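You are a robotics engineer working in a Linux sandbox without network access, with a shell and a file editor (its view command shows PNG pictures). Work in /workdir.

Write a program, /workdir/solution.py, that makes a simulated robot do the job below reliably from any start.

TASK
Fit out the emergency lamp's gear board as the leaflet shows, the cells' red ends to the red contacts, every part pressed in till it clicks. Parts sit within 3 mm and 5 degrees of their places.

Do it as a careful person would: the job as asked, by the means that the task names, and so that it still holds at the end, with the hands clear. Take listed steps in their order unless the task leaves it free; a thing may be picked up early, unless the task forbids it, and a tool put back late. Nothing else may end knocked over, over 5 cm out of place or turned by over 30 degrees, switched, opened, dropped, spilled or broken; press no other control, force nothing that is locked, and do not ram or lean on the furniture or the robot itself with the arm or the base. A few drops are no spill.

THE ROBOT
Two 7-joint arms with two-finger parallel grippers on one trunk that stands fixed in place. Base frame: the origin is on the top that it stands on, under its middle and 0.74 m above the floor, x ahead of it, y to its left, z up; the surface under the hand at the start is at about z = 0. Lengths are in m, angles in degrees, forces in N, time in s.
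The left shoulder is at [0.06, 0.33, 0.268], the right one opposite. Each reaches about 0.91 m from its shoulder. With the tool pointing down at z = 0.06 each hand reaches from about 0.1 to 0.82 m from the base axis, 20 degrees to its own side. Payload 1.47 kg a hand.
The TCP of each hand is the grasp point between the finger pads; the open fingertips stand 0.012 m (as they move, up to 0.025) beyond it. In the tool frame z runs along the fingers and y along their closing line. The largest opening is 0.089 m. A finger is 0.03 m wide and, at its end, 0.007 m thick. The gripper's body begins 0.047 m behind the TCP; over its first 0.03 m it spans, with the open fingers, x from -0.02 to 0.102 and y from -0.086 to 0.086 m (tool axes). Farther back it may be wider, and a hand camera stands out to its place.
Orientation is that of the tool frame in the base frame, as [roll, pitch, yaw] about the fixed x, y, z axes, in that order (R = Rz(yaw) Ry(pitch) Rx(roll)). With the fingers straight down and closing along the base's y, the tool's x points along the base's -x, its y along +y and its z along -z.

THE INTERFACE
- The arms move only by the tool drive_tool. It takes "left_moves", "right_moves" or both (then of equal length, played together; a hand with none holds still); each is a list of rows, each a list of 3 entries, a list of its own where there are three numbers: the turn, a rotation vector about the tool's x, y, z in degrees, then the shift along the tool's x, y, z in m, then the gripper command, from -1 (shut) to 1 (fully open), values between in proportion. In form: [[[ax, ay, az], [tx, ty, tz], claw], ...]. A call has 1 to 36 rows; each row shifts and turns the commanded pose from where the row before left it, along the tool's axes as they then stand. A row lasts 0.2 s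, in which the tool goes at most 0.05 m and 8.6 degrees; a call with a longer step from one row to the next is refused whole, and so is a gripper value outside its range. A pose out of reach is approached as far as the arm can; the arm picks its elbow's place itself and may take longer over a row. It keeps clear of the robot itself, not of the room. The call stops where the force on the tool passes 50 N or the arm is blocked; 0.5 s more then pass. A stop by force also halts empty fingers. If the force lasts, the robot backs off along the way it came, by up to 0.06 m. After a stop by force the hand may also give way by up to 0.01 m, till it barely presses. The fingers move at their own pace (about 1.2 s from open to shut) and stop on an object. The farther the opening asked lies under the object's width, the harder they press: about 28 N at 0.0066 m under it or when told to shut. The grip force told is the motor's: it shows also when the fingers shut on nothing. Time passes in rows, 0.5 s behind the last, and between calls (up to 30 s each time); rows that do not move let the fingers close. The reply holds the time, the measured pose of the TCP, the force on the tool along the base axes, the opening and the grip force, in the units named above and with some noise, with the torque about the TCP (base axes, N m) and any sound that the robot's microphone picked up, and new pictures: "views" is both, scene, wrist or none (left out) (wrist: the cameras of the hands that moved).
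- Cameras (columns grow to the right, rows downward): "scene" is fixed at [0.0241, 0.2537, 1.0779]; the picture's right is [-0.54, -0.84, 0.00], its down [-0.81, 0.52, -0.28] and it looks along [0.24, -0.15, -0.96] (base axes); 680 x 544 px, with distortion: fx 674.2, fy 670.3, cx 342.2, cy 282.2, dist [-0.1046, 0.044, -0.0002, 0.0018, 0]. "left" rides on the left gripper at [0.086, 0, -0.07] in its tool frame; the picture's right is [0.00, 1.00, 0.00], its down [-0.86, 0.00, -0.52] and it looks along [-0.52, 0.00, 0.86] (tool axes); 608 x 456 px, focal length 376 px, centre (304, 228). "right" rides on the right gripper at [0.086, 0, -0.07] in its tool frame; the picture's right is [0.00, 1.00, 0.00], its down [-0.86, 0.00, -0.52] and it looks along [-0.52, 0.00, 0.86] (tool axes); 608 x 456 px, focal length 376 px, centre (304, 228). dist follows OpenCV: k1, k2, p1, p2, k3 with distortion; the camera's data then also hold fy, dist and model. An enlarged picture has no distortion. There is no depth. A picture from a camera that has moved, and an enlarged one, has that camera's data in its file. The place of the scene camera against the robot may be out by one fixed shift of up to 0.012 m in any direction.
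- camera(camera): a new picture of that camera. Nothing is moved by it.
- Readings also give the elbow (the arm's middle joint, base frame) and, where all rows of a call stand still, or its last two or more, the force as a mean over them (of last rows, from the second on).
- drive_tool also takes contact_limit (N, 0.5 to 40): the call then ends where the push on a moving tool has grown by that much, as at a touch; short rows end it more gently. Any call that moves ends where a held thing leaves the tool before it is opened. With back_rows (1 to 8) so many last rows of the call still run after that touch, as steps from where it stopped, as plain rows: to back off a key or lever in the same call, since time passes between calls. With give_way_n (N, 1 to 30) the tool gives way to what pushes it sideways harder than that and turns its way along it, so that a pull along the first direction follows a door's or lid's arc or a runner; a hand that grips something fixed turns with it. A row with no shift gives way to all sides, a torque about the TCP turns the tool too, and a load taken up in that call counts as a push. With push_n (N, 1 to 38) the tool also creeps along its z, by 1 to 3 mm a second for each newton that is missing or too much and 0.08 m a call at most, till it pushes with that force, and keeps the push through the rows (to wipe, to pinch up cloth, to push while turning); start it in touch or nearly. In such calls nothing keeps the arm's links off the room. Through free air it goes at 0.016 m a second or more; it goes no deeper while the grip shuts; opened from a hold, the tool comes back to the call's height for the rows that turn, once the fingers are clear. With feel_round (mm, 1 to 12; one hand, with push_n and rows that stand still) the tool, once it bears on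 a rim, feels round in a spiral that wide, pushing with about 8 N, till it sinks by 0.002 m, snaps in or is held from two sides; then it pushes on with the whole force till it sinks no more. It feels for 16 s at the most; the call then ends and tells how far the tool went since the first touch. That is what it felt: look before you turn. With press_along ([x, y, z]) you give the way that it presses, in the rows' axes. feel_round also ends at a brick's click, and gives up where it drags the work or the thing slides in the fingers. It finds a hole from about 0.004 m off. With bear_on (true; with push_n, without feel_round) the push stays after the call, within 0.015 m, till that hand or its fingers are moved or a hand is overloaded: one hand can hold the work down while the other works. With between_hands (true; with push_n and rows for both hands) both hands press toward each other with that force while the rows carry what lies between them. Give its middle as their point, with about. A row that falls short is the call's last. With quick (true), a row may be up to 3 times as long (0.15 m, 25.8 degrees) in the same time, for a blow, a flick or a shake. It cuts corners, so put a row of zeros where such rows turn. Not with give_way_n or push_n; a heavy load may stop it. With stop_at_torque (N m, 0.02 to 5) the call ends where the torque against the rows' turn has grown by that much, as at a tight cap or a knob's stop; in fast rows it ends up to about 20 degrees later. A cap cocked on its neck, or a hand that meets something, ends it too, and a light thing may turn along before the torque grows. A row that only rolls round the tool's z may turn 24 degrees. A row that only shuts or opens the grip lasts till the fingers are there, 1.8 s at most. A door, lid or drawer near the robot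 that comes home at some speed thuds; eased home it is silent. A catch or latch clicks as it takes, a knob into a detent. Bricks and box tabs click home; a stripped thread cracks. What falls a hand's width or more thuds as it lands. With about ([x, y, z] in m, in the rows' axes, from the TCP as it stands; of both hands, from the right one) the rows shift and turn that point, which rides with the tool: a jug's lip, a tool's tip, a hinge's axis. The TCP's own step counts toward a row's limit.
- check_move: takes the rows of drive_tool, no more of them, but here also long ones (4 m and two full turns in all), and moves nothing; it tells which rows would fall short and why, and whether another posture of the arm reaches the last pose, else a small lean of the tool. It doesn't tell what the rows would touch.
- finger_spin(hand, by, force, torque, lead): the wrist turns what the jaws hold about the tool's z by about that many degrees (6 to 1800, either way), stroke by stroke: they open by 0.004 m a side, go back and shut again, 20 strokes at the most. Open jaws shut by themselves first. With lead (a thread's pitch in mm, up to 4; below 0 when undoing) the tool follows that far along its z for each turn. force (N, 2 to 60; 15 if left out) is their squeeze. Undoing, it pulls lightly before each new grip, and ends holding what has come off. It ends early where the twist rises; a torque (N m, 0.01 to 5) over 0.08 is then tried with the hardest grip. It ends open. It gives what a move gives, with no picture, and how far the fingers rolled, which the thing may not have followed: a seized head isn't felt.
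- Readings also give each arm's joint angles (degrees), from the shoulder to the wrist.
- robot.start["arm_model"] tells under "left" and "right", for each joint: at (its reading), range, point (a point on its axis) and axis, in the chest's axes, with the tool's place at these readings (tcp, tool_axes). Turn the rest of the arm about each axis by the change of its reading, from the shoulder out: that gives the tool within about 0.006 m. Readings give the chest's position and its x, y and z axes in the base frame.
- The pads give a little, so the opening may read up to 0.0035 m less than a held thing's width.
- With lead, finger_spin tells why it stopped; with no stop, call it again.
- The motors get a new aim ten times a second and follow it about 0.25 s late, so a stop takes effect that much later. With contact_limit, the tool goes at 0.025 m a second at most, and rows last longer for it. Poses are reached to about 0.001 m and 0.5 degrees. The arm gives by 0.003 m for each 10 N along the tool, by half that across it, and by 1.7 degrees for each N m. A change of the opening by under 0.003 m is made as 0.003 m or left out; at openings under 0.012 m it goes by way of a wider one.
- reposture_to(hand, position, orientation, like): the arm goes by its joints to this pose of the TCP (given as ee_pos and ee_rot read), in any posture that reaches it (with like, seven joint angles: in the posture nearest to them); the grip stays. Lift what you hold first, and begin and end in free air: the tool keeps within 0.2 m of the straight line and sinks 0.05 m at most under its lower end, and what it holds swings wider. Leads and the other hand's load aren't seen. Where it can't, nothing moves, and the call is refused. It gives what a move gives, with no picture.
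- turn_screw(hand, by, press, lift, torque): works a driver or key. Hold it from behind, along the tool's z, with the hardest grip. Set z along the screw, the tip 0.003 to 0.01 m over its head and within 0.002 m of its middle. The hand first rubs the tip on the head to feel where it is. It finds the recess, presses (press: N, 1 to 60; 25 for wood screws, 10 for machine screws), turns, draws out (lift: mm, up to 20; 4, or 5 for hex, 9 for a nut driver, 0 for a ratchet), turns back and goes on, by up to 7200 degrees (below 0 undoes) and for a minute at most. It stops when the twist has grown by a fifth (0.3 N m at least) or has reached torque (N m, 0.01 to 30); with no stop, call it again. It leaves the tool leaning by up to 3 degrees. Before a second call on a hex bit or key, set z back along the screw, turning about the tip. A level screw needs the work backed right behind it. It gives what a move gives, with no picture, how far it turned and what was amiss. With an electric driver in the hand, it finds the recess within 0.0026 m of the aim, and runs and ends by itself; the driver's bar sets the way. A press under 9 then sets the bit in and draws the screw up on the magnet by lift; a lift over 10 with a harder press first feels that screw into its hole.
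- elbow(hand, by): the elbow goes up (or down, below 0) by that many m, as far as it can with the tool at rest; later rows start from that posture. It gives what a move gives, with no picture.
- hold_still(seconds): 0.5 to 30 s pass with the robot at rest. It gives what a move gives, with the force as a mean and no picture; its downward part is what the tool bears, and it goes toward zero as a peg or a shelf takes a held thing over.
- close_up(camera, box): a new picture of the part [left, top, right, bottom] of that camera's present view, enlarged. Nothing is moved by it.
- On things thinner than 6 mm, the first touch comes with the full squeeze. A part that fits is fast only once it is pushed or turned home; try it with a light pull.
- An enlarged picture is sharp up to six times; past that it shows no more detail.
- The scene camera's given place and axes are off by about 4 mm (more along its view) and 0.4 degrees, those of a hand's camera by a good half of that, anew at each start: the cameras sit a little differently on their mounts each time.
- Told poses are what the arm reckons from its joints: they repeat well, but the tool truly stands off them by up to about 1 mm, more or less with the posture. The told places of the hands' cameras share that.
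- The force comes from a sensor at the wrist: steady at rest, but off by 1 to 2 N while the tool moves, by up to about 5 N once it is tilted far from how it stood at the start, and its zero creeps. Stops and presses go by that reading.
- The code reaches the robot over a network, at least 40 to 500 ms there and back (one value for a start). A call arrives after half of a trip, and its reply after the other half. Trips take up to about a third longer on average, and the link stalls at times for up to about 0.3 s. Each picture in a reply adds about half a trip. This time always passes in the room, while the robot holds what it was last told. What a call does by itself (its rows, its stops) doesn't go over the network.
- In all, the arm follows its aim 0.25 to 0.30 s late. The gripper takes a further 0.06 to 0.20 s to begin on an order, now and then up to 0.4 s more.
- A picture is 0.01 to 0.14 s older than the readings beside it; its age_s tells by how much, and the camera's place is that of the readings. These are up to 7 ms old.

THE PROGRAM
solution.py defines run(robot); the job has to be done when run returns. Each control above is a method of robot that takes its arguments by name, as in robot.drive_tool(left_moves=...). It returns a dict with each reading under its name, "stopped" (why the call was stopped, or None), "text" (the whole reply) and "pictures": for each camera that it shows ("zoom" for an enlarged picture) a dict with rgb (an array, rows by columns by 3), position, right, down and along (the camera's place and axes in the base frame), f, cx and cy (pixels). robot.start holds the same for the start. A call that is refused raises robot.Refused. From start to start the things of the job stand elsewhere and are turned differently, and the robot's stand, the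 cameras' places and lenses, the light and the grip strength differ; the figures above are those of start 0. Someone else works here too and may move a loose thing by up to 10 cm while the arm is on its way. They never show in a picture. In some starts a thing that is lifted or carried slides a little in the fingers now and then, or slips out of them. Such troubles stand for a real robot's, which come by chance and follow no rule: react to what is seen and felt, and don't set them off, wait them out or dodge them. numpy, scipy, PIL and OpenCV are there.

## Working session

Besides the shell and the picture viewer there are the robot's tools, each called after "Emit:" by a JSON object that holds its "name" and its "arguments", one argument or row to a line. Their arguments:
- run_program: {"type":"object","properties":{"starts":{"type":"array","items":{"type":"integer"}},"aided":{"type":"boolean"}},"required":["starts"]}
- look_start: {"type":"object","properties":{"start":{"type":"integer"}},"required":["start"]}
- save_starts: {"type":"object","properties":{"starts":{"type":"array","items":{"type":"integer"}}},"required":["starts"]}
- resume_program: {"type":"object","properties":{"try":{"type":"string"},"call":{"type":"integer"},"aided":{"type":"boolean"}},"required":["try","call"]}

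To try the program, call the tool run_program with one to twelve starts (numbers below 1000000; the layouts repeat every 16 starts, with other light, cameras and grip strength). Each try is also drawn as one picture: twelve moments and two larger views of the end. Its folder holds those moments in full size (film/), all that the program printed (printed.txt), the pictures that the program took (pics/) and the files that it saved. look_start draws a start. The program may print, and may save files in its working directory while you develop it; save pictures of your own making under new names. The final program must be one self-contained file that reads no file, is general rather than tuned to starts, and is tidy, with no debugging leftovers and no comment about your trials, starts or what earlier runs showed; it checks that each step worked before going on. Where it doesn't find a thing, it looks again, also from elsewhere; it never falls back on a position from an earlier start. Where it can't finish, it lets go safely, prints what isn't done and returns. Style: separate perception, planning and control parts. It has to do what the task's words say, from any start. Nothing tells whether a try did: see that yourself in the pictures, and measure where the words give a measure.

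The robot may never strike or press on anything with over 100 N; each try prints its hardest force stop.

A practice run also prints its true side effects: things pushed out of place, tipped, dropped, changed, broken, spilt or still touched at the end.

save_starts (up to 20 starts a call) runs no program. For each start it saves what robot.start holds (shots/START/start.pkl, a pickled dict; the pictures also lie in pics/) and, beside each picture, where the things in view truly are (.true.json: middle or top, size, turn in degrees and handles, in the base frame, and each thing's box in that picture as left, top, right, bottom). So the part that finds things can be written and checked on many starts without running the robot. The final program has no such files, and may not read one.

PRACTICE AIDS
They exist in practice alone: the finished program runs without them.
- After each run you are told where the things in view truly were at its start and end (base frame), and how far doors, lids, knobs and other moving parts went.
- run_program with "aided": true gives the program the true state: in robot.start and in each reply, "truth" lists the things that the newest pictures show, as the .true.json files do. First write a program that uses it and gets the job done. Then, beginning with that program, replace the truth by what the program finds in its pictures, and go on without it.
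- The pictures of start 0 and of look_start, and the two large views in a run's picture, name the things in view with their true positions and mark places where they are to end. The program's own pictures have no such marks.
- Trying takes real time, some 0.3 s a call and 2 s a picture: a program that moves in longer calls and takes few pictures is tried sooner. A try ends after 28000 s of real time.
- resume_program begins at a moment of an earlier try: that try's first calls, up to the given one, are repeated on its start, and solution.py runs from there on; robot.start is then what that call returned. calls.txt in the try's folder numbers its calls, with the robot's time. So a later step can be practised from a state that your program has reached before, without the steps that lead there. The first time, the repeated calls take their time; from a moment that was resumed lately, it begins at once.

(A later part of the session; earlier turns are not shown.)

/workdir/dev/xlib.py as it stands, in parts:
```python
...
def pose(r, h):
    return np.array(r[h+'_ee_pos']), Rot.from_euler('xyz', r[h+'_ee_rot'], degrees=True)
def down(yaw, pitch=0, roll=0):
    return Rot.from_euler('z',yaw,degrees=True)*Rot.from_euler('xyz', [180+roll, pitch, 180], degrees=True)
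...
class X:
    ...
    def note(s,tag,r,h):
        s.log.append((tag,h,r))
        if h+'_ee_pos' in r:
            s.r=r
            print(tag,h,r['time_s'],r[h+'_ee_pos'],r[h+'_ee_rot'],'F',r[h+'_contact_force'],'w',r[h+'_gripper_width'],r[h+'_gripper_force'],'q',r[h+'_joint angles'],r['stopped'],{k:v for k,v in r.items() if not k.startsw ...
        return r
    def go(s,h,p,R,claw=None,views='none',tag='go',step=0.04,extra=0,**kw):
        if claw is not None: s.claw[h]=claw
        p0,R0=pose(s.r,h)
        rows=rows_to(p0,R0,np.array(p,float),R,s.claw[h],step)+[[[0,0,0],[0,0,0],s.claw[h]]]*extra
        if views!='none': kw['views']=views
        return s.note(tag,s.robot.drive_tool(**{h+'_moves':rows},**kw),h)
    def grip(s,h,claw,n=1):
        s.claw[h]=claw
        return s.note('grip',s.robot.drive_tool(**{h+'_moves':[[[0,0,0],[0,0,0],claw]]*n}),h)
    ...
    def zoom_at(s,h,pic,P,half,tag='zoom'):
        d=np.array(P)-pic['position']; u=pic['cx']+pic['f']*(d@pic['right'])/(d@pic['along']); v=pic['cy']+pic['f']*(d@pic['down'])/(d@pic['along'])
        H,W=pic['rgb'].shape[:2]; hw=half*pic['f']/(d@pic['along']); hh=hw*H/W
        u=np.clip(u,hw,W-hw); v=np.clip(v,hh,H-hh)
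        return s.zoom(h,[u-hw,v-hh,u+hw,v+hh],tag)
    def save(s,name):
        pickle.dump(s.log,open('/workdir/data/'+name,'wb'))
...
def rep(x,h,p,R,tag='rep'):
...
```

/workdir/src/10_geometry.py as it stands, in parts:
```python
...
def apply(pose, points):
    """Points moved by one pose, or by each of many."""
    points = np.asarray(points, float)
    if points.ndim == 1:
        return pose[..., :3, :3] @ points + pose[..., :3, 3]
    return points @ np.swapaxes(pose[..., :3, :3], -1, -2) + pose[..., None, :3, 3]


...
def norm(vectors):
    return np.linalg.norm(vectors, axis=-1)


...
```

```bash
cd /workdir && cat dev/xlib.py && cat dev/fit0.py && cat solution.py
```

```text
import numpy as np, os, pickle, time
from scipy.spatial.transform import Rotation as Rot
np.set_printoptions(precision=4,suppress=True,linewidth=200)
def pose(r, h):
    return np.array(r[h+'_ee_pos']), Rot.from_euler('xyz', r[h+'_ee_rot'], degrees=True)
def down(yaw, pitch=0, roll=0):
    return Rot.from_euler('z',yaw,degrees=True)*Rot.from_euler('xyz', [180+roll, pitch, 180], degrees=True)
def rows_to(p0, R0, p1, R1, claw, step=0.04, astep=8):
    rv = (R0.inv()*R1).as_rotvec()
    n = int(max(1, np.ceil(np.linalg.norm(p1-p0)/step), np.ceil(np.degrees(np.linalg.norm(rv))/astep)))
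    rows=[]; R=R0
    for i in range(n):
        rows.append([np.degrees(rv/n).tolist(), R.inv().apply((p1-p0)/n).tolist(), claw])
        R = R*Rot.from_rotvec(rv/n)
    return rows
class X:
    def __init__(s,robot):
        s.robot=robot; s.r=robot.start; s.log=[]; s.claw={'left':1,'right':1}
    def note(s,tag,r,h):
        s.log.append((tag,h,r))
        if h+'_ee_pos' in r:
            s.r=r
            print(tag,h,r['time_s'],r[h+'_ee_pos'],r[h+'_ee_rot'],'F',r[h+'_contact_force'],'w',r[h+'_gripper_width'],r[h+'_gripper_force'],'q',r[h+'_joint angles'],r['stopped'],{k:v for k,v in r.items() if not k.startswith(('left_','right_','chest','text','pictures','truth','time_s','stopped'))})
        return r
    def go(s,h,p,R,claw=None,views='none',tag='go',step=0.04,extra=0,**kw):
        if claw is not None: s.claw[h]=claw
        p0,R0=pose(s.r,h)
        rows=rows_to(p0,R0,np.array(p,float),R,s.claw[h],step)+[[[0,0,0],[0,0,0],s.claw[h]]]*extra
        if views!='none': kw['views']=views
        return s.note(tag,s.robot.drive_tool(**{h+'_moves':rows},**kw),h)
    def grip(s,h,claw,n=1):
        s.claw[h]=claw
        return s.note('grip',s.robot.drive_tool(**{h+'_moves':[[[0,0,0],[0,0,0],claw]]*n}),h)
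    def pic(s,h,tag='pic'):
        r=s.robot.camera(camera=h); s.log.append((tag,h,dict(s.r,pictures=r['pictures'],truth=r.get('truth')))); return r['pictures'][h]
    def zoom(s,h,box,tag='zoom'):
        r=s.robot.close_up(camera=h,box=[int(b) for b in box]); s.log.append((tag,h,dict(s.r,pictures=r['pictures'],truth=r.get('truth')))); return r['pictures']['zoom']
    def zoom_at(s,h,pic,P,half,tag='zoom'):
        d=np.array(P)-pic['position']; u=pic['cx']+pic['f']*(d@pic['right'])/(d@pic['along']); v=pic['cy']+pic['f']*(d@pic['down'])/(d@pic['along'])
        H,W=pic['rgb'].shape[:2]; hw=half*pic['f']/(d@pic['along']); hh=hw*H/W
        u=np.clip(u,hw,W-hw); v=np.clip(v,hh,H-hh)
        return s.zoom(h,[u-hw,v-hh,u+hw,v+hh],tag)
    def save(s,name):
        pickle.dump(s.log,open('/workdir/data/'+name,'wb'))
def aim(target,R,dist):
    """TCP position that puts target on the camera axis at dist"""
    return np.array(target)-R.apply(np.array([0.086,0,-0.07])+dist*np.array([-0.517,0,0.856]))
def rz(a):
    a=np.asarray(a,float); c,s=np.cos(a),np.sin(a); o=np.zeros_like(a); return np.stack([c,-s,o,s,c,o,o,o,o+1],-1).reshape(a.shape+(3,3))
def ry(a):
    a=np.asarray(a,float); c,s=np.cos(a),np.sin(a); o=np.zeros_like(a); return np.stack([c,o,s,o,o+1,o,-s,o,c],-1).reshape(a.shape+(3,3))
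U=np.array([0.0525,0,0.293]); F=np.array([-0.0775,0,0.3425]); Wv=np.array([-0.076,0,0.2469])
LIM=np.radians([[-175.0, 175.0], [-116.0, 118.0], [-175.0, 175.0], [-3.0, 181.0], [-175.0, 175.0], [-95.0, 178.0], [-175.0, 175.0]])
def wrap(a): return (a+np.pi)%(2*np.pi)-np.pi
def SH(h): return np.array([0.06,0.33 if h=='left' else -0.33,0.268])
def SG(h): s=-1 if h=='left' else 1; return np.array([s,1,s,1,s,1,s])
def fk(h,qdeg):
    t=np.radians(qdeg)*SG(h)
    R3=rz(t[0])@ry(t[1])@rz(t[2]); R4=R3@ry(t[3]); R6=R4@rz(t[4])@ry(t[5])
    return SH(h)+R3@U+R4@F+R6@Wv, R6@rz(t[6]+np.pi), SH(h)+R3@U
def ik(h,p,R):
    t7=np.radians(np.arange(-174,175,1.0))
    R6=R@rz(-np.pi-t7); d=p-R6@Wv-SH(h)
    lu,lf=np.linalg.norm(U),np.linalg.norm(F)
    c=((d**2).sum(1)-lu**2-lf**2)/(2*lu*lf)
    t4=np.arccos(np.clip(c,-1,1))+np.arctan2(U[0],U[2])-np.arctan2(F[0],F[2])
    v=ry(-t4)@U+F; d6=np.einsum('nji,nj->ni',R6,d)
    m2=v[:,0]**2-d6[:,1]**2; ok=(abs(c)<1)&(m2>0); out=[]
    for s in (1,-1):
        m=s*np.sqrt(np.maximum(m2,0))
        t6=wrap(np.arctan2(m,v[:,2])-np.arctan2(d6[:,0],d6[:,2])); t5=wrap(np.arctan2(0,v[:,0])-np.arctan2(d6[:,1],m))
        R3=R6@np.swapaxes(ry(t4)@rz(t5)@ry(t6),1,2)
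        for b in (1,-1):
            t2=b*np.arccos(np.clip(R3[:,2,2],-1,1)); t1=np.arctan2(b*R3[:,1,2],b*R3[:,0,2]); t3=np.arctan2(b*R3[:,2,1],-b*R3[:,2,0])
            out.append((np.stack([t1,t2,t3,t4,t5,t6,t7],1)*SG(h))[ok])
    q=np.vstack(out)
    return np.degrees(q[((q>LIM[:,0]+0.03)&(q<LIM[:,1]-0.03)).all(1)])
def best(h,p,R):
    q=ik(h,np.array(p,float),R.as_matrix())
    return q[np.argmin(abs(q[:,2])*0.3+abs(q[:,4]))]
def rep(x,h,p,R,tag='rep'):
    q=best(h,p,R); t0=x.r['time_s']; q0=np.array(x.r[h+'_joint angles'])
    try:
        r=x.robot.reposture_to(hand=h,position=[float(v) for v in p],orientation=R.as_euler('xyz',degrees=True).tolist(),like=q.tolist())
    except x.robot.Refused as e:
        print('REFUSED',h,p,q.round(),e); return None
    print('  want',np.array(p),q.round(1),'dq',abs(q-q0).max().round(),'dt',round(r['time_s']-t0,1))
    return x.note(tag,r,h)
"""dev: edge fitting with free model dimensions"""
import sys; sys.path.insert(0,'/workdir/dev')
from xlib import *
import cv2
from scipy.optimize import least_squares
def T(R=np.eye(3),p=(0,0,0)):
    M=np.eye(4); M[:3,:3]=R; M[:3,3]=p; return M
def ex(v): return T(Rot.from_rotvec(v[3:]).as_matrix(),v[:3])
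def ap(M,P): return P@M[:3,:3].T+M[:3,3]
class Pic:
    def __init__(s,p,r=None,h=None):
        R=np.array([p['right'],p['down'],p['along']]).T; u,_,v=np.linalg.svd(R)
        s.pose=T(u@v,p['position']); s.f=p['f']; s.c=np.array([p['cx'],p['cy']])-0.5; s.rgb=p['rgb']
        s.im=cv2.GaussianBlur(p['rgb'].astype('f4'),(0,0),0.7)
        if r is not None:
            pp,RR=pose(r,h); s.tool=T(RR.as_matrix(),pp); s.w=r[h+'_gripper_width']; s.r=r; s.h=h
    def proj(s,Pc): return s.c+s.f*Pc[...,:2]/Pc[...,2:]
    def samp(s,uv): return cv2.remap(s.im,uv[...,0].astype('f4'),uv[...,1].astype('f4'),cv2.INTER_LINEAR,borderMode=cv2.BORDER_REPLICATE)
def prism(c,sx,sy,z0,z1,n=4,axis='z',k=None):
    """edge samples P,T,N1,N2,smooth"""
    if n==4: V=np.array([[1,1],[-1,1],[-1,-1],[1,-1]])*[sx/2,sy/2]
    else: a=np.arange(n)*2*np.pi/n; V=np.stack([np.cos(a)*sx/2,np.sin(a)*sy/2],1)
    k=k or (8 if n==4 else 1); out=[]
    for i in range(n):
        a,b,p=V[i],V[(i+1)%n],V[i-1]
        t=(b-a)/np.linalg.norm(b-a); N=[t[1],-t[0],0]; t0=(a-p)/np.linalg.norm(a-p); N0=[t0[1],-t0[0],0]
        for f in (np.linspace(0.12,0.88,k) if k>1 else [0.5]):
            q=a+f*(b-a)
            out.append([*q,z1,*t,0,*N,0,0,1,0]); out.append([*q,z0,*t,0,*N,0,0,-1,0])
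        for f in np.linspace(0.15,0.85,4 if n==4 else 8):
            out.append([*a,z0+f*(z1-z0),0,0,1,*N,*N0,n>4])
    o=np.array(out,float)
    if axis=='x': o[:,:12]=o[:,:12].reshape(-1,4,3)[:,:,[2,0,1]].reshape(-1,12)
    o[:,:3]+=[*c,0][:3]
    return o
def hit(eye,P,lo,hi):
    d=P-eye; d=np.where(abs(d)<1e-9,1e-9,d); a=(lo-eye)/d; b=(hi-eye)/d
    return np.maximum(np.minimum(a,b).max(1),0)<np.minimum(np.maximum(a,b).min(1),0.999)
def finger_hit(pic,M,P):
    """M: model->camera"""
    c2t=np.linalg.inv(pic.tool)@pic.pose; Q=ap(c2t@M,P); e=c2t[:3,3]; o=np.zeros(len(P),bool)
    for s in (1,-1):
        y=np.sort([s*(pic.w/2-0.002),s*(pic.w/2+0.022)])
        o|=hit(e,Q,np.array([-0.02,y[0],-0.06]),np.array([0.019,y[1],0.03]))
    return o
def search(pic,M,E,rng):
    P=ap(M,E[:,:3]); uv=pic.proj(P); t=pic.proj(ap(M,E[:,:3]+1e-4*E[:,3:6]))-uv; t/=np.linalg.norm(t,axis=1,keepdims=True)+1e-12
    n=np.stack([-t[:,1],t[:,0]],1); s=np.arange(-rng-1,rng+1.01,0.5)
    prof=sum(pic.samp(uv[:,None]+s[None,:,None]*n[:,None]+k*t[:,None]) for k in (-1,0,1))/3
    g=np.linalg.norm(prof[:,2:]-prof[:,:-2],axis=2); s=s[1:-1]
    pk=(g[:,1:-1]>=g[:,2:])&(g[:,1:-1]>=g[:,:-2])
    i=np.argmax(pk*g[:,1:-1]*np.exp(-0.5*(s[1:-1]/(0.7*rng))**2),1)+1; r=np.arange(len(g))
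    a,b,c=g[r,i-1],g[r,i],g[r,i+1]; d=s[i]+0.5*np.clip(0.5*(a-c)/np.minimum(a-2*b+c,-1e-6),-1,1)
    H,W=pic.im.shape[:2]
    ok=(uv[:,0]>3)&(uv[:,1]>3)&(uv[:,0]<W-4)&(uv[:,1]<H-4)&(P[:,2]>0.02)&pk[r,i-1]&(b>4)
    return uv+d[:,None]*n,n,ok,b
def visible(E,eye,crease=False):
    v=eye-E[:,:3]; a=(v*E[:,6:9]).sum(1)>0; b=(v*E[:,9:12]).sum(1)>0
    return (a^b)|(a&b&(E[:,12]==0)&crease)|(a&b&(E[:,12]==2))
def draw(pic,M,E,sc=2,col=(0,255,255),im=None):
    if im is None: im=cv2.resize(pic.rgb[:,:,::-1],None,fx=sc,fy=sc,interpolation=cv2.INTER_CUBIC)
    for u in (pic.proj(ap(M,E[:,:3]))+0.5)*sc-0.5:
        if abs(u).max()<5000: cv2.circle(im,(int(u[0]*16),int(u[1]*16)),12,col,-1,cv2.LINE_AA,4)
    return im
def search(pic,M,E,rng,col=(1,1,1),out=None):
    P=ap(M,E[:,:3]); uv=pic.proj(P); t=pic.proj(ap(M,E[:,:3]+1e-4*E[:,3:6]))-uv; t/=np.linalg.norm(t,axis=1,keepdims=True)+1e-12
    n=np.stack([-t[:,1],t[:,0]],1); s=np.arange(-rng-1,rng+1.01,0.5)
    o=pic.proj(ap(M,E[:,:3]+1e-4*(E[:,6:9]+E[:,9:12])))-uv; n*=np.sign((o*n).sum(1))[:,None]
    prof=sum(pic.samp(uv[:,None]+s[None,:,None]*n[:,None]+k*t[:,None]) for k in (-1.5,0,1.5))/3
    c=np.array(col,float)
    if out is None:
        c/=np.linalg.norm(c); f=np.linalg.norm(prof-(prof@c)[...,None]*c,axis=2)
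    else:
        c=np.array(out,float)-c; f=prof@(c/np.linalg.norm(c))
    g=f[:,3:]-f[:,:-3]; s=(s[3:]+s[:-3])/2
    pk=(g[:,1:-1]>=g[:,2:])&(g[:,1:-1]>=g[:,:-2])
    i=np.argmax(pk*g[:,1:-1]*np.exp(-0.5*(s[1:-1]/(0.8*rng))**2),1)+1; r=np.arange(len(g))
    a,b,c=g[r,i-1],g[r,i],g[r,i+1]; d=s[i]+0.5*np.clip(0.5*(a-c)/np.minimum(a-2*b+c,-1e-6),-1,1)
    H,W=pic.im.shape[:2]
    ok=(uv[:,0]>3)&(uv[:,1]>3)&(uv[:,0]<W-4)&(uv[:,1]<H-4)&(P[:,2]>0.02)&pk[r,i-1]&(b>3)
    return uv+d[:,None]*n,n,ok,b
import sys; sys.path.insert(0,'/workdir/dev')
from xlib import *
def claw(w): return w/0.0444-1
def run(robot):
    x=X(robot)
    tr={}
    for t in robot.start['truth']: tr.setdefault(t['name'],t)
    rep(x,'left',[0.30,0.22,0.25],down(90))
    rep(x,'right',[0.33,-0.24,0.2],down(0))
    def show(h,t,other=None):
        c=np.array(t['centre']); yaw=t['yaw']; size=t['size']
        w=size[1]
        if t['name']=='cell clamp bar': yaw+=90; w=size[0]
        yaw=(yaw+90)%180-90 if h=='left' else (yaw+180)%180-180+180
        R=down(yaw)
        z=t['foot_top_z'][0]+{'cell clamp bar':0.0025,'test button cap':0.004,'battery cell':0.004}.get(t['name'],0.011)+0.0255
        if rep(x,h,[c[0],c[1],z+0.07],R) is None: return
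        x.grip(h,claw(w+0.016))
        pic=x.pic(h,t['name']+':above'); x.zoom_at(h,pic,c,max(size)/2+0.02,t['name']+':abovez')
        x.go(h,[c[0],c[1],z],R,extra=1)
        x.zoom_at(h,x.pic(h,t['name']+':at'),c,max(size)/2+0.02,t['name']+':atz')
        x.grip(h,-1)
        x.go(h,[c[0],c[1],z+0.07],R,extra=1)
        x.zoom_at(h,x.pic(h,t['name']+':held'),c+[0,0,0.07],max(size)/2+0.02,t['name']+':heldz')
        p=np.array([0.33,-0.1 if h=='right' else 0.2,0.3])
        if rep(x,h,p,down(20 if h=='right' else -20)) is not None:
            o='left' if h=='right' else 'right'
            x.zoom_at(o,x.pic(o,t['name']+':side'),p+[0,0,-0.02],max(size)/2+0.025,t['name']+':sidez')
            rep(x,h,[c[0],c[1],z+0.07],R)
        x.go(h,[c[0],c[1],z+0.0005],R,extra=1)
        x.grip(h,claw(w+0.016))
        x.go(h,[c[0],c[1],z+0.07],R)
    R=down(-90,70); 
    rep(x,'left',aim([0.33,-0.1,0.28],R,0.3),R)
    for n in ('charger module','plug-in relay','mains fuse','medium terminal block'): show('right',tr[n])
    x.save('parts4.pkl')
```

View /workdir/start0/pics/000_scene.png

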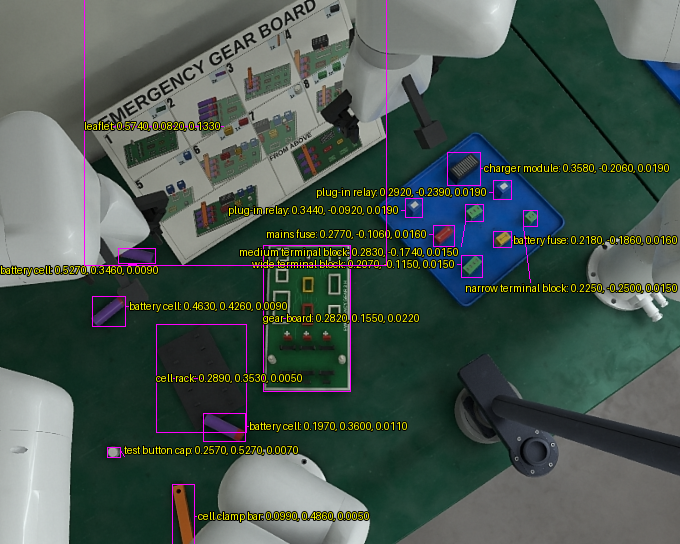

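```bash
cd /workdir && ls shots/4 shots/4/pics && cat shots/4/pics/000_scene.true.json | python3 -c "
import json,sys
d=json.load(sys.stdin)
for t in (d if isinstance(d,list) else d['things']): print(t)
"; cat mont.py; cat dev/boardfit.py
```

```text
shots/4:
pics
start.pkl

shots/4/pics:
000_left.json
000_left.png
000_left.true.json
000_right.json
000_right.png
000_right.true.json
000_scene.json
000_scene.png
000_scene.true.json
{'name': 'gear board', 'centre': [0.341, 0.061, 0.022], 'size': [0.244, 0.136, 0.043], 'yaw': -89.0, 'tilt': 0, 'foot_top_z': [0.0, 0.043], 'box': [240, 187, 379, 273]}
{'name': 'charger module', 'centre': [0.335, -0.299, 0.019], 'size': [0.052, 0.024, 0.03], 'yaw': -102.0, 'tilt': 0, 'foot_top_z': [0.004, 0.034], 'box': [488, 201, 519, 220]}
{'name': 'plug-in relay', 'centre': [0.359, -0.186, 0.019], 'size': [0.02, 0.017, 0.03], 'yaw': -101.0, 'tilt': 0, 'foot_top_z': [0.004, 0.034], 'box': [435, 197, 448, 211]}
{'name': 'plug-in relay', 'centre': [0.261, -0.308, 0.019], 'size': [0.02, 0.017, 0.03], 'yaw': -104.0, 'tilt': 0, 'foot_top_z': [0.004, 0.034], 'box': [508, 241, 523, 254]}
{'name': 'mains fuse', 'centre': [0.291, -0.178, 0.016], 'size': [0.032, 0.014, 0.023], 'yaw': -100.0, 'tilt': 0, 'foot_top_z': [0.004, 0.027], 'box': [432, 234, 452, 246]}
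{'name': 'battery fuse', 'centre': [0.21, -0.234, 0.016], 'size': [0.022, 0.014, 0.023], 'yaw': -105.0, 'tilt': 0, 'foot_top_z': [0.004, 0.027], 'box': [472, 274, 486, 286]}
{'name': 'narrow terminal block', 'centre': [0.194, -0.296, 0.015], 'size': [0.016, 0.016, 0.022], 'yaw': -98.0, 'tilt': 0, 'foot_top_z': [0.004, 0.026], 'box': [509, 280, 520, 290]}
{'name': 'medium terminal block', 'centre': [0.275, -0.244, 0.015], 'size': [0.024, 0.016, 0.022], 'yaw': -107.0, 'tilt': 0, 'foot_top_z': [0.004, 0.026], 'box': [471, 239, 487, 251]}
{'name': 'wide terminal block', 'centre': [0.223, -0.163, 0.015], 'size': [0.032, 0.016, 0.022], 'yaw': -97.0, 'tilt': 0, 'foot_top_z': [0.004, 0.026], 'box': [430, 272, 449, 282]}
{'name': 'battery cell', 'centre': [0.158, 0.038, 0.009], 'size': [0.065, 0.018, 0.018], 'yaw': 90.0, 'tilt': 0, 'foot_top_z': [0.0, 0.018], 'box': [313, 318, 350, 332]}
{'name': 'battery cell', 'centre': [0.463, 0.267, 0.009], 'size': [0.065, 0.018, 0.018], 'yaw': 9.0, 'tilt': 0, 'foot_top_z': [0.0, 0.018], 'box': [187, 163, 203, 197]}
{'name': 'battery cell', 'centre': [0.461, 0.426, 0.009], 'size': [0.065, 0.018, 0.018], 'yaw': 19.0, 'tilt': 0, 'foot_top_z': [0.0, 0.018], 'box': [103, 173, 123, 207]}
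{'name': 'cell clamp bar', 'centre': [0.271, 0.375, 0.005], 'size': [0.016, 0.128, 0.009], 'yaw': -61.0, 'tilt': 0, 'foot_top_z': [0.0, 0.009], 'box': [121, 254, 164, 314]}
{'name': 'test button cap', 'centre': [0.146, 0.313, 0.007], 'size': [0.016, 0.016, 0.014], 'yaw': 6.0, 'tilt': 0, 'foot_top_z': [0.0, 0.014], 'box': [173, 343, 184, 352]}
{'name': 'leaflet', 'centre': [0.594, -0.074, 0.133], 'size': [0.42, 0.193, 0.265], 'yaw': -90.0, 'tilt': 0, 'foot_top_z': [0.0, 0.265], 'box': [233, -7, 498, 157]}
{'name': 'component tray', 'centre': [0.276, -0.24, 0.006], 'size': [0.24, 0.23, 0.012], 'yaw': -102.0, 'tilt': 0, 'foot_top_z': [0.0, 0.012], 'box': [406, 182, 542, 314]}
import sys, cv2, numpy as np
def mont(files, out, cols=2, w=None):
    ims=[cv2.imread(f) for f in files]
    if w: ims=[cv2.resize(i,(w,int(i.shape[0]*w/i.shape[1])),interpolation=cv2.INTER_AREA) for i in ims]
    for i,f in zip(ims,files): cv2.putText(i,f.split('/')[-1][:-4],(4,16),0,0.5,(0,255,255),1)
    H=max(i.shape[0] for i in ims); W=max(i.shape[1] for i in ims)
    rows=(len(ims)+cols-1)//cols
    M=np.zeros((rows*H,cols*W,3),np.uint8)
    for k,i in enumerate(ims): M[k//cols*H:k//cols*H+i.shape[0],k%cols*W:k%cols*W+i.shape[1]]=i
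    cv2.imwrite(out,M)
if __name__=='__main__':
    mont(sys.argv[4:],sys.argv[1],int(sys.argv[2]),int(sys.argv[3]) or None)
from fit0 import *
L=pickle.load(open('/workdir/data/board4.pkl','rb'))
pics=[Pic(list(r['pictures'].values())[0],r,h) for t,h,r in L if r.get('pictures')]
grp=np.cumsum([p.f<400 for p in pics])-1
# name: cx,cy,sx,sy,z1 (mm)
S={'pcb':[1,0,238,130,8.5],'chg':[12,44,56,28,14],'r1':[68,44,24,21,14],'r2':[104,44,24,21,14],'fr':[0,0,36,18,14],'fy':[51,0,26,18,14],
'tm':[2,-44,28,20,14],'tw':[52,-44,36,20,14],'tn':[99,-44,20,20,14],'btn':[98,0,12,12,14],
'c0':[-41.5,32,3,13,24],'c1':[-41.5,0,3,13,24],'c2':[-41.5,-32,3,13,24],
'k0':[-114.5,32,3,13,24],'k1':[-114.5,0,3,13,24],'k2':[-114.5,-32,3,13,24],
'p0':[-77.3,56,11,11,32],'p1':[-77.3,-56,11,11,32],'pin0':[-77.3,56,6,6,42],'pin1':[-77.3,-56,6,6,42],'stem':[98,0,6,6,19],'plate':[0,0,244,136,5]}
COL={'pcb':((30,95,45),(190,190,175)),'plate':((190,190,175),(25,55,40)),'fy':((185,145,20),)};COL.update({k:((150,35,28),) for k in ('fr','c0','c1','c2')})
names=list(S); D=np.array([S[n] for n in names],float)/1000
def solid(i,D):
    n=names[i]; d=D[i]; z0=D[0,4]
    if n.startswith('pin'): z0=D[names.index('p'+n[-1]),4]
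    if n=='stem': z0=D[names.index('btn'),4]
    if n=='plate': z0=0
    if n=='pcb': z0=D[-1,4]
    rnd=n in('p0','p1','pin0','pin1','stem')
    return prism(d[:2],d[2],d[2] if rnd else d[3],z0,d[4],32 if rnd else 4,k=30 if n in('pcb','plate') else None)
B=T(rz(np.radians(-89.3)),[0.341,0.061,0])
Ms=[np.linalg.inv(p.pose)@B for p in pics]
def assoc(k,rng,Es):
    p,M=pics[k],Ms[k]; eye=np.linalg.inv(M)[:3,3]; out=[]
    for i,E in enumerate(Es):
        v=visible(E,eye)&~finger_hit(p,M,E[:,:3])
        for j,F in enumerate(Es):
            if j!=i and names[j] not in('pcb','plate'): v&=~hit(eye,E[:,:3],F[:,:3].min(0)+2e-4,F[:,:3].max(0)-2e-4)
        idx=np.flatnonzero(v)
        if len(idx)==0: out.append((idx,np.zeros((0,2)),np.zeros((0,2)))); continue
        uv,n,ok,g=search(p,M,E[idx],rng,*COL.get(names[i],((190,188,170),))); out.append((idx[ok],uv[ok],n[ok]))
    return out
def res(p,M,E,a): return ((p.proj(ap(M,E[a[0],:3]))-a[1])*a[2]).sum(1)
for it,rmm in enumerate([5,4,3,2,2,1.5,1.5,1.5,1,1,1,1,1,1]):
    Es=[solid(i,D) for i in range(len(D))]
    A=[assoc(k,max(2,round(rmm*1e-3*pics[k].f/0.25)),Es) for k in range(len(pics))]
    for g in range(grp.max()+1):
        ks=np.flatnonzero(grp==g); use=range(1,13) if it<5 else range(0,20)
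        f=lambda v:np.concatenate([res(pics[k],Ms[k]@ex(v),Es[i],A[k][i]) for k in ks for i in use])
        v=least_squares(f,np.zeros(6),loss='cauchy',f_scale=0.7 if it>2 else 2,x_scale=1e-3).x
        for k in ks: Ms[k]=Ms[k]@ex(v)
    if it>=2:
        for i in list(range(len(D)))[::-1]:
            def f(v):
                D2=D.copy(); D2[i]+=v*1e-3; E=solid(i,D2)
                return np.concatenate([res(pics[k],Ms[k],E,A[k][i]) for k in range(len(pics)) if pics[k].f>400]+[v*0.05])
            D[i]+=1e-3*least_squares(f,np.zeros(5),loss='cauchy',f_scale=0.7).x
for n,d in zip(names,D): print(n,(d*1000).round(2))
pickle.dump((Ms,D,names),open('/workdir/data/boardfit.pkl','wb'))
# hand-eye with scale
ks=[k for k in range(len(pics)) if pics[k].f<400]
Q=np.array([[x,y,0.012] for x in(-.1,.1) for y in(-.05,.05)])
def f(v):
    return np.concatenate([(ap(pics[k].pose@ex(v[:6])@Ms[k],Q)*1-ap(B@ex(v[6:12]),Q)).ravel() for k in ks])*1000
r=least_squares(f,np.zeros(12)); print('handeye',r.x[:3]*1000,np.degrees(r.x[3:6]),'board',r.x[6:9]*1000,np.degrees(r.x[9:]))
print(r.fun.reshape(-1,4,3).mean(1).round(2), r.fun.reshape(-1,4,3).std(1).max(1).round(2))
Es=[solid(i,D) for i in range(len(D))]
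ims=[]
for k in (3,19):
    eye=np.linalg.inv(Ms[k])[:3,3]; E=np.vstack(Es); ims.append(draw(pics[k],Ms[k],E[visible(E,eye)],1.2))
cv2.imwrite('/workdir/pics/a.png',np.hstack(ims))
```

```bash
cd /workdir && cat > dev/t1.py <<'E'
from fit0 import *
L=pickle.load(open('/workdir/data/board4.pkl','rb'))
P=[(t,list(r['pictures'].values())[0]) for t,h,r in L if r.get('pictures')]
for i,(t,p) in enumerate(P): print(i,t,p['rgb'].shape,round(p['f']),np.round(p['position'],3),np.round(p['along'],2))
z=[cv2.resize(p['rgb'][:,:,::-1],(456,342),interpolation=cv2.INTER_AREA) for t,p in P if p['f']>400]
for i,im in enumerate(z): cv2.putText(im,str([k for k,(t,p) in enumerate(P) if p['f']>400][i]),(4,16),0,0.6,(0,255,255),2)
while len(z)%4: z.append(z[0]*0)
cv2.imwrite('/workdir/pics/a.png',np.vstack([np.hstack(z[i:i+4]) for i in range(0,len(z),4)]))
E
cd dev && python3 t1.py
```

```text
0 board (456, 608, 3) 376 [0.213 0.062 0.224] [ 0.52 -0.   -0.85]
1 boardzoom (456, 608, 3) 1016 [0.213 0.062 0.224] [ 0.52 -0.   -0.85]
2 boardzoom (456, 608, 3) 1008 [0.213 0.062 0.224] [ 0.52 -0.   -0.85]
3 boardzoom (456, 608, 3) 1008 [0.213 0.062 0.224] [ 0.52 -0.   -0.85]
4 board (456, 608, 3) 376 [0.337 0.062 0.27 ] [ 0.02 -0.   -1.  ]
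5 boardzoom (456, 608, 3) 1053 [0.337 0.062 0.27 ] [ 0.02 -0.   -1.  ]
6 boardzoom (456, 608, 3) 1053 [0.337 0.062 0.27 ] [ 0.02 -0.   -1.  ]
7 boardzoom (456, 608, 3) 1050 [0.337 0.062 0.27 ] [ 0.02 -0.   -1.  ]
8 board (456, 608, 3) 376 [ 0.251 -0.029  0.225] [ 0.36  0.36 -0.86]
9 board (456, 608, 3) 376 [ 0.342 -0.067  0.225] [-0.    0.51 -0.86]
10 boardzoom (456, 608, 3) 854 [ 0.342 -0.067  0.225] [-0.    0.52 -0.86]
11 boardzoom (456, 608, 3) 1012 [ 0.342 -0.067  0.225] [-0.    0.52 -0.86]
12 boardzoom (456, 608, 3) 1168 [ 0.342 -0.067  0.225] [-0.    0.52 -0.86]
13 board (456, 608, 3) 376 [0.342 0.057 0.29 ] [-0.    0.02 -1.  ]
14 boardzoom (456, 608, 3) 1129 [0.342 0.057 0.29 ] [-0.    0.02 -1.  ]
15 boardzoom (456, 608, 3) 1133 [0.342 0.057 0.29 ] [-0.    0.02 -1.  ]
16 boardzoom (456, 608, 3) 1137 [0.342 0.057 0.29 ] [-0.    0.02 -1.  ]
17 board (456, 608, 3) 376 [ 0.432 -0.029  0.224] [-0.36  0.37 -0.86]
18 board (456, 608, 3) 376 [0.471 0.062 0.224] [-0.51  0.   -0.86]
19 boardzoom (456, 608, 3) 1012 [0.471 0.062 0.224] [-0.51  0.   -0.86]
20 boardzoom (456, 608, 3) 1016 [0.471 0.062 0.224] [-0.51  0.   -0.86]
21 boardzoom (456, 608, 3) 1010 [0.471 0.062 0.224] [-0.51  0.   -0.86]
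22 board (456, 608, 3) 376 [0.347 0.062 0.27 ] [-0.02 -0.   -1.  ]
23 boardzoom (456, 608, 3) 1053 [0.347 0.062 0.27 ] [-0.02 -0.   -1.  ]
24 boardzoom (456, 608, 3) 1053 [0.347 0.062 0.27 ] [-0.02 -0.   -1.  ]
25 boardzoom (456, 608, 3) 1053 [0.347 0.062 0.27 ] [-0.02 -0.   -1.  ]
26 board (456, 608, 3) 376 [0.432 0.153 0.225] [-0.36 -0.37 -0.86]
27 board (456, 608, 3) 376 [0.342 0.19  0.224] [ 0.   -0.52 -0.86]
28 boardzoom (456, 608, 3) 1168 [0.342 0.19  0.224] [ 0.   -0.52 -0.86]
29 boardzoom (456, 608, 3) 1012 [0.342 0.19  0.224] [ 0.   -0.52 -0.86]
30 boardzoom (456, 608, 3) 857 [0.342 0.19  0.224] [ 0.   -0.52 -0.86]
31 board (456, 608, 3) 376 [0.341 0.242 0.183] [-0.   -0.72 -0.69]
32 boardzoom (456, 608, 3) 1235 [0.341 0.242 0.183] [-0.   -0.72 -0.69]
33 boardzoom (456, 608, 3) 1010 [0.341 0.242 0.183] [-0.   -0.72 -0.69]
34 boardzoom (456, 608, 3) 795 [0.341 0.242 0.183] [-0.   -0.72 -0.69]
```

View /workdir/pics/a.png

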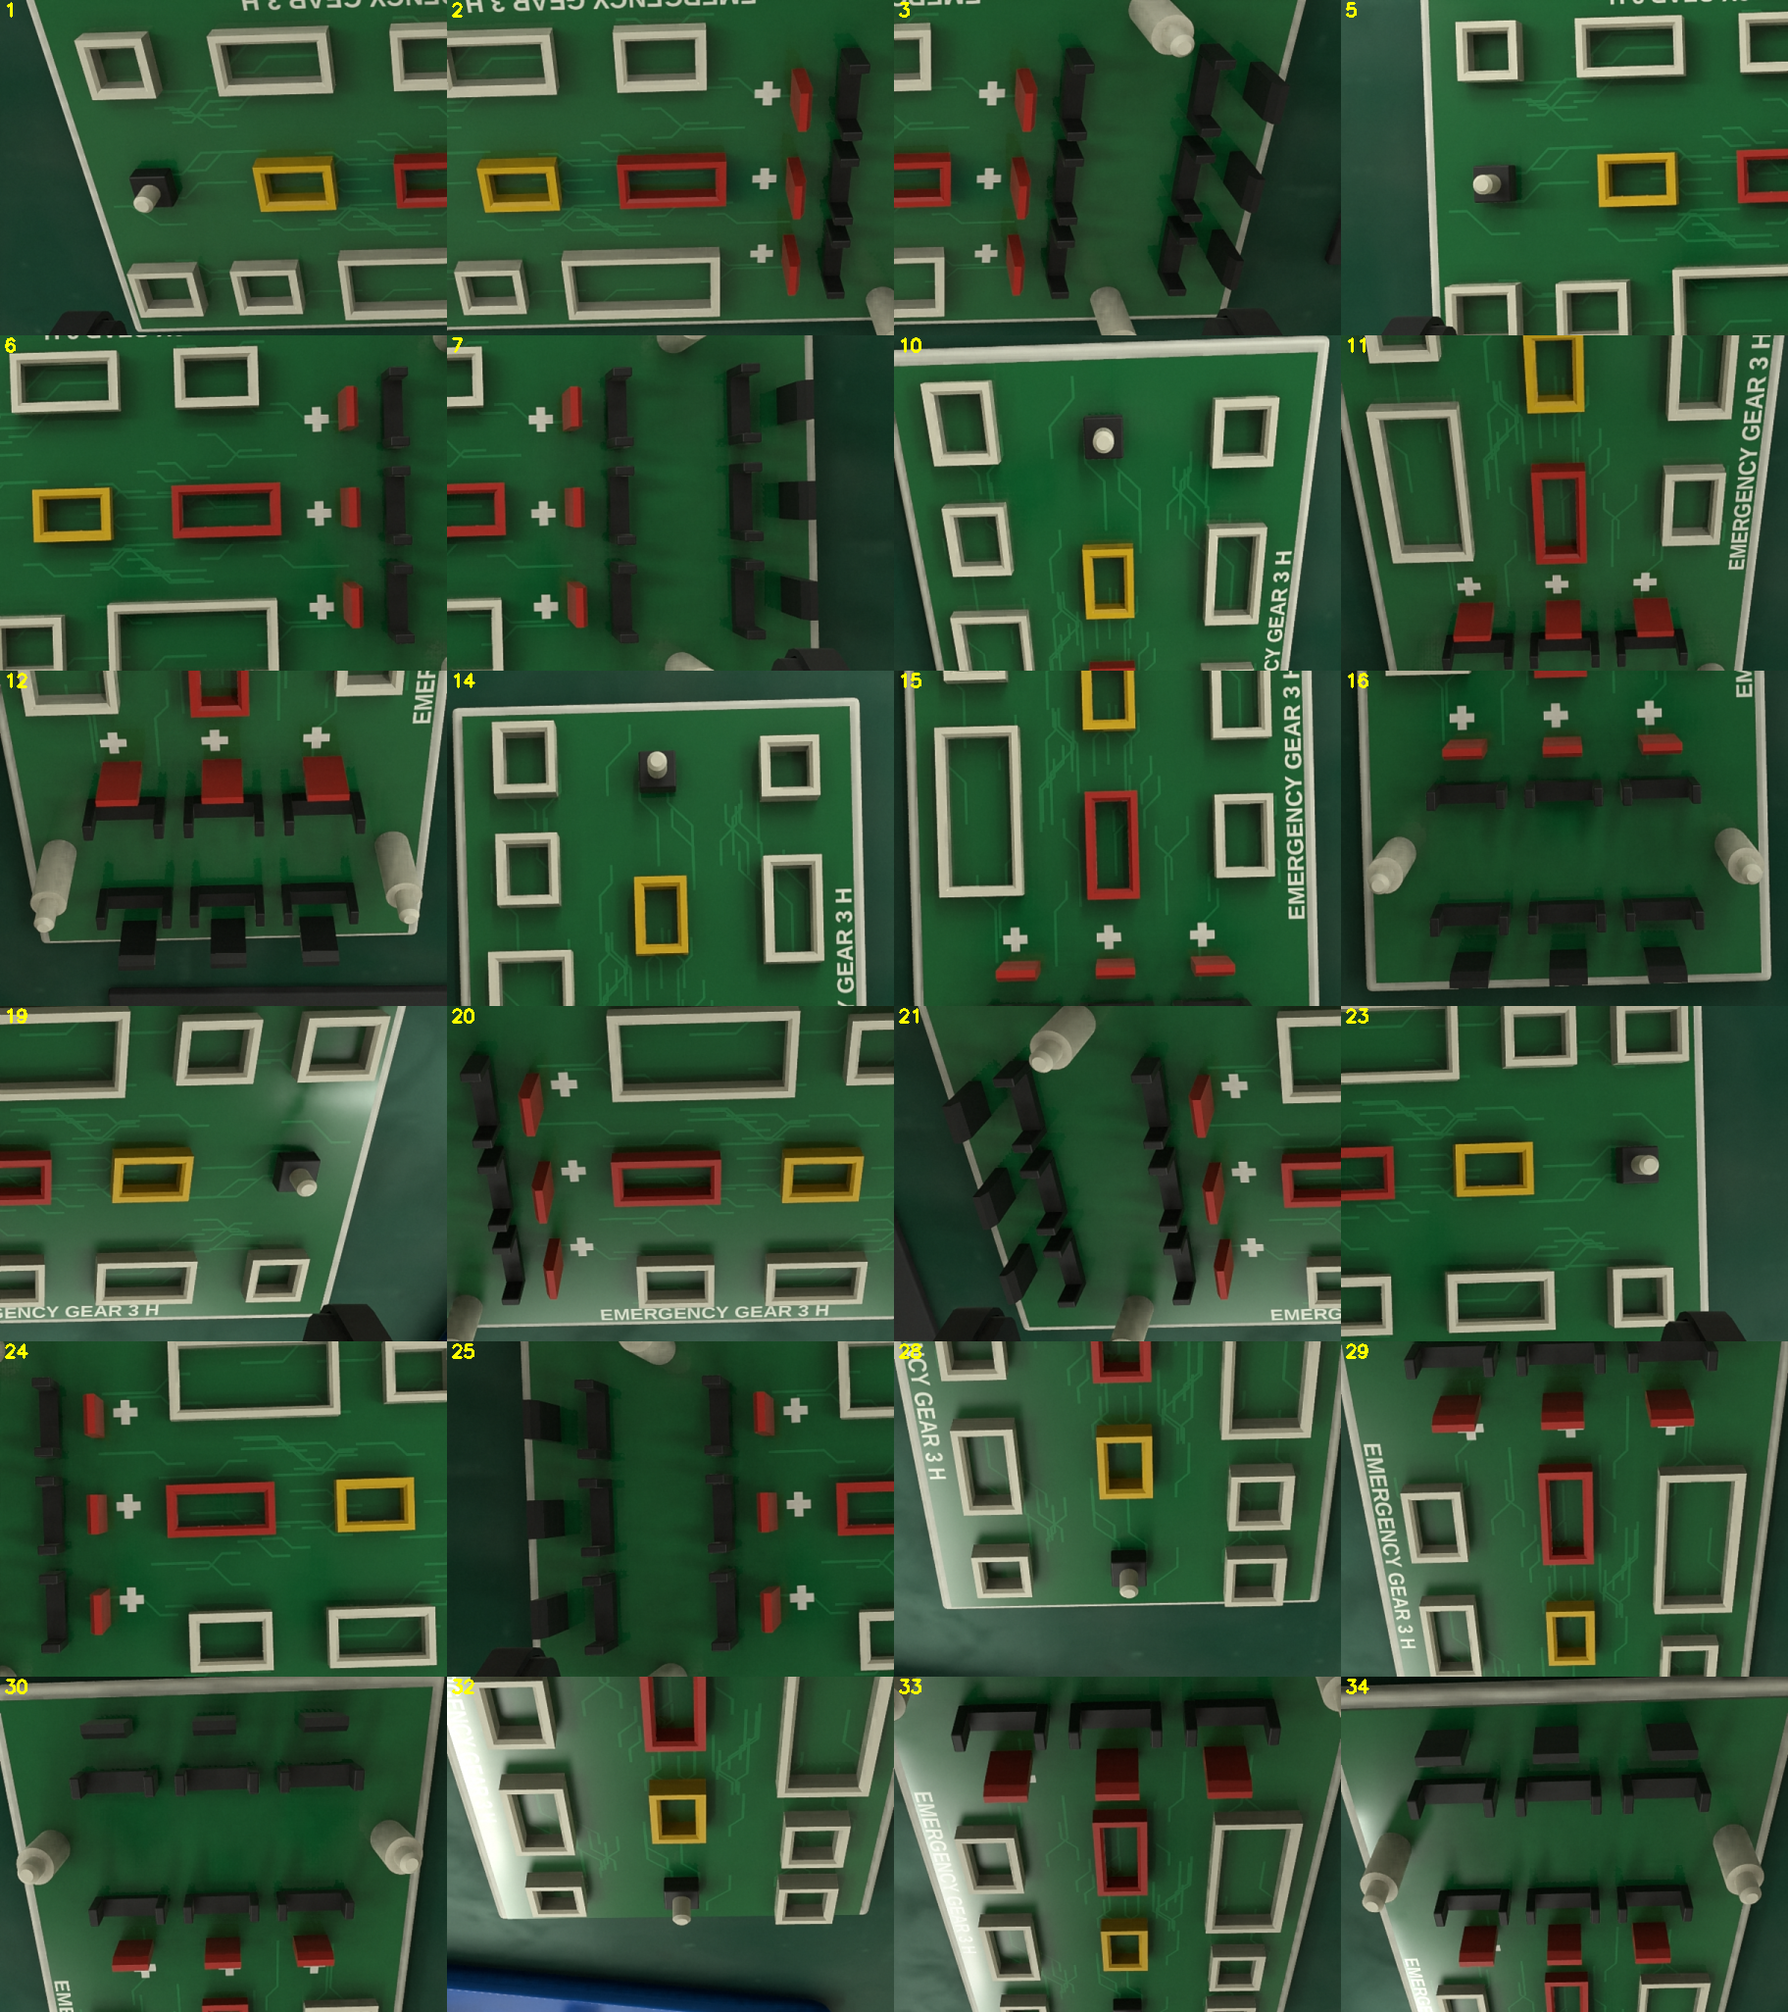

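```bash
cd /workdir && cat > dev/truths.py <<'E'
import json,glob,numpy as np
def truth(s):
    T=[]
    for cam in ('scene','left','right'):
        d=json.load(open(f'/workdir/shots/{s}/pics/000_{cam}.true.json'))
        for t in (d if isinstance(d,list) else d['things']):
            if not any(u['name']==t['name'] and np.linalg.norm(np.subtract(u['centre'],t['centre']))<0.004 for u in T): T.append(t)
    return T
if __name__=='__main__':
    for s in range(16):
        T=truth(s); o=[]
        for t in T:
            n={'gear board':'B','battery cell':'c','cell clamp bar':'bar','test button cap':'cap','component tray':'T','cell rack':'R'}.get(t['name'])
            if n: o.append(f"{n}({t['centre'][0]:.2f},{t['centre'][1]:.2f},{t['yaw']:.0f}{',t%d'%t['tilt'] if t['tilt'] else ''})")
        print(s,len(T),' '.join(o))
E
python3 dev/truths.py
```

```text
0 16 B(0.28,0.15,-32) c(0.53,0.35,45) c(0.46,0.43,-81) c(0.20,0.36,-148,t5) bar(0.10,0.49,-109) cap(0.26,0.53,-151) R(0.29,0.35,-93)
1 16 B(0.16,0.10,86) c(0.42,0.41,-126) c(0.38,0.26,-4) c(0.38,0.05,84) bar(0.34,0.44,-151) cap(0.20,0.42,-56) R(0.26,0.32,-90)
2 16 B(0.21,0.07,135) c(0.43,0.07,-62) c(0.48,0.32,75,t166) c(0.46,0.20,133) bar(0.24,0.52,53) cap(0.31,0.41,15) R(0.32,0.31,-93) T(0.28,-0.28,-82)
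3 16 B(0.28,-0.07,116) c(0.26,0.17,-24) c(0.13,0.23,-143) c(0.42,0.13,178) bar(0.33,0.25,-86) cap(0.07,0.07,157) R(0.30,0.17,-92)
4 16 B(0.34,0.06,-89) c(0.16,0.04,90) c(0.46,0.27,9) c(0.46,0.43,19) bar(0.27,0.38,-61) cap(0.15,0.31,6) T(0.28,-0.24,-102)
5 16 B(0.26,-0.06,82) c(0.42,0.02,80) c(0.48,0.31,162) c(0.21,0.14,-4,t4) bar(0.21,0.28,-59) cap(0.44,0.09,176)
6 16 B(0.33,0.12,-100) c(0.12,0.17,-150) c(0.27,0.39,-99,t7) c(0.39,0.52,129) bar(0.42,0.34,-171) cap(0.42,0.59,134) T(0.30,-0.20,-63) R(0.24,0.41,-72)
7 16 B(0.34,-0.03,-10) c(0.10,0.13,-141) c(0.32,0.33,3) c(0.16,0.22,45) bar(0.34,0.43,119) cap(0.17,0.02,148) R(0.31,0.17,-90)
8 16 B(0.28,0.04,-106) c(0.19,0.29,-132,t17) c(0.24,0.51,-26) c(0.09,0.11,-99) bar(0.47,0.39,-90) cap(0.42,0.14,15) R(0.33,0.26,-91)
9 15 B(0.21,0.08,-172) c(0.43,0.00,-145) c(0.48,0.24,-66) bar(0.42,0.12,-51) T(0.30,-0.27,-124) R(0.31,0.27,-90)
10 16 B(0.20,-0.01,96) c(0.39,-0.08,91) c(0.47,0.13,113) c(0.33,0.08,127) bar(0.34,0.37,38) cap(0.24,0.29,-91) T(0.25,-0.31,-98)
11 16 B(0.17,-0.08,94) c(0.23,0.44,-1) c(0.36,0.41,-84) c(0.31,-0.01,-27) bar(0.43,0.29,-102) R(0.31,0.17,-90) T(0.29,-0.41,-76)
12 16 B(0.20,-0.06,64) c(0.41,-0.00,-177,t2) c(0.39,-0.10,-175) c(0.36,0.03,-23,t180) bar(0.36,0.36,-9) cap(0.12,0.26,3) T(0.30,-0.36,-83) R(0.32,0.15,-92)
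13 16 B(0.30,0.04,103) c(0.37,0.34,79,t5) c(0.10,0.21,83) c(0.46,0.10,90) bar(0.36,0.42,90) cap(0.30,0.36,107) R(0.39,0.28,-102)
14 16 B(0.38,0.03,-96) c(0.47,0.23,-12) c(0.08,0.19,-67) c(0.18,0.02,-2) bar(0.47,0.34,-93) cap(0.31,0.43,9) T(0.33,-0.26,-92)
15 16 B(0.20,0.16,7) c(0.43,0.44,-81) c(0.30,0.30,3) c(0.36,0.58,26) bar(0.16,0.53,-106) cap(0.41,0.26,78) T(0.34,-0.12,-93)
```

```bash
cd /workdir && python3 -c "
import sys; sys.path.insert(0,'dev')
from truths import truth
for t in truth(14): print(t['name'],t['centre'],t['yaw'])
"
cat > solution.py <<'E'
import sys; sys.path.insert(0,'/workdir/dev')
from xlib import *
import xlib
def claw(w): return w/0.0444-1
def run(robot):
    x=X(robot)
    tr={}
    for t in robot.start['truth']: tr.setdefault(t['name'],[]).append(t)
    B=tr['gear board'][0]; Bc=np.array(B['centre'][:2]+[0]); by=B['yaw']
    def onb(u,v,z): return Bc+Rot.from_euler('z',by,degrees=True).apply([u/1000,v/1000,z])
    def settle(h,p,R):
        for i in range(2):
            p0,R0=pose(x.r,h)
            if np.linalg.norm(p0-p)<0.0003: break
            x.go(h,p,R,tag='settle')
    def show(tag):
        t=x.r['text']; print(tag,'>>',[l for l in t.split('\n') if not l.startswith(('left_','right_','chest','time_s','truth'))])
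    rep(x,'right',[0.3,-0.36,0.35],down(0))
    def job(h,t,slot,w,tip,yaw0,dyaw,zseat,park=None):
        c=np.array(t['centre']); n=t['name']; size=t['size']
        R=down(yaw0); z=t['foot_top_z'][0]+tip+0.0252
        if rep(x,h,[c[0],c[1],z+0.07],R) is None: return
        x.grip(h,claw(w+0.016))
        pic=x.pic(h,n+':above'); x.zoom_at(h,pic,c,max(size)/2+0.02,n+':abovez')
        x.go(h,[c[0],c[1],z],R,extra=1); settle(h,np.array([c[0],c[1],z]),R)
        x.zoom_at(h,x.pic(h,n+':at'),c,max(size)/2+0.02,n+':atz')
        x.grip(h,-1)
        x.go(h,[c[0],c[1],z+0.09],R,extra=1)
        x.zoom_at(h,x.pic(h,n+':held'),c+[0,0,0.09],max(size)/2+0.02,n+':heldz')
        R=down(yaw0+dyaw); p=onb(*slot,zseat+tip+0.0252)
        rep(x,h,p+[0,0,0.07],R)
        x.go(h,p+[0,0,0.022],R,extra=1); settle(h,p+[0,0,0.022],R)
        x.zoom_at(h,x.pic(h,n+':hover'),p-[0,0,0.02],0.06,n+':hoverz')
        print('SEAT z',p[2])
        x.go(h,p-[0,0,0.006],R,step=0.003,contact_limit=4,tag='touch'); show('touch')
        x.zoom_at(h,x.pic(h,n+':touch'),p-[0,0,0.02],0.06,n+':touchz')
        for k in range(5):
            r=x.note('push',robot.drive_tool(**{h+'_moves':[[[0,0,0],[0,0,0.001],-1]]*2+[[[0,0,0],[0,0,0],-1]]*2}),h); show('push')
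            if abs(r[h+'_contact_force'][2])>30: break
        x.zoom_at(h,x.pic(h,n+':in'),p-[0,0,0.02],0.06,n+':inz')
        x.note('ease',robot.drive_tool(**{h+'_moves':[[[0,0,0],[0,0,-0.004],-1]]}),h)
        x.grip(h,claw(w+0.007))
        x.go(h,p+[0,0,0.08],R)
        x.zoom_at(h,x.pic(h,n+':after'),p-[0,0,0.02],0.06,n+':afterz')
    cell=min(tr['battery cell'],key=lambda t:abs(t['centre'][0]-0.47))
    job('left',cell,(-76.1,0),0.018,0.003,cell['yaw'],by-cell['yaw'],0.014)
    bar=tr['cell clamp bar'][0]
    job('left',bar,(-76.1,0),0.016,0.0015,bar['yaw']+90,by-bar['yaw'],0.0338)
    cap=tr['test button cap'][0]
    job('left',cap,(97.5,0),0.016,0.004,0,by+90,0.0175)
    rep(x,'left',[0.3,0.36,0.35],down(0))
    for n,slot in (('charger module',(11.75,43.4)),('plug-in relay',(66.3,43.4)),('mains fuse',(-0.3,0)),('narrow terminal block',(97.5,-43.6))):
        t=tr[n][0]
        job('right',t,slot,t['size'][1],0.011,t['yaw']+180,(by-t['yaw']+180)%360-180,0.011)
    x.save('phys14.pkl')
E
```

```text
gear board [0.38, 0.031, 0.022] -96.0
charger module [0.394, -0.312, 0.019] -92.0
plug-in relay [0.399, -0.197, 0.019] -91.0
plug-in relay [0.323, -0.334, 0.019] -94.0
mains fuse [0.33, -0.2, 0.016] -90.0
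battery fuse [0.26, -0.27, 0.016] -95.0
narrow terminal block [0.255, -0.333, 0.015] -88.0
medium terminal block [0.326, -0.268, 0.015] -97.0
wide terminal block [0.261, -0.198, 0.015] -87.0
battery cell [0.47, 0.228, 0.009] -12.0
battery cell [0.076, 0.187, 0.009] -67.0
battery cell [0.176, 0.024, 0.009] -2.0
cell clamp bar [0.471, 0.34, 0.005] -93.0
test button cap [0.306, 0.433, 0.007] 9.0
leaflet [0.608, -0.036, 0.133] -90.0
component tray [0.326, -0.264, 0.006] -92.0
```

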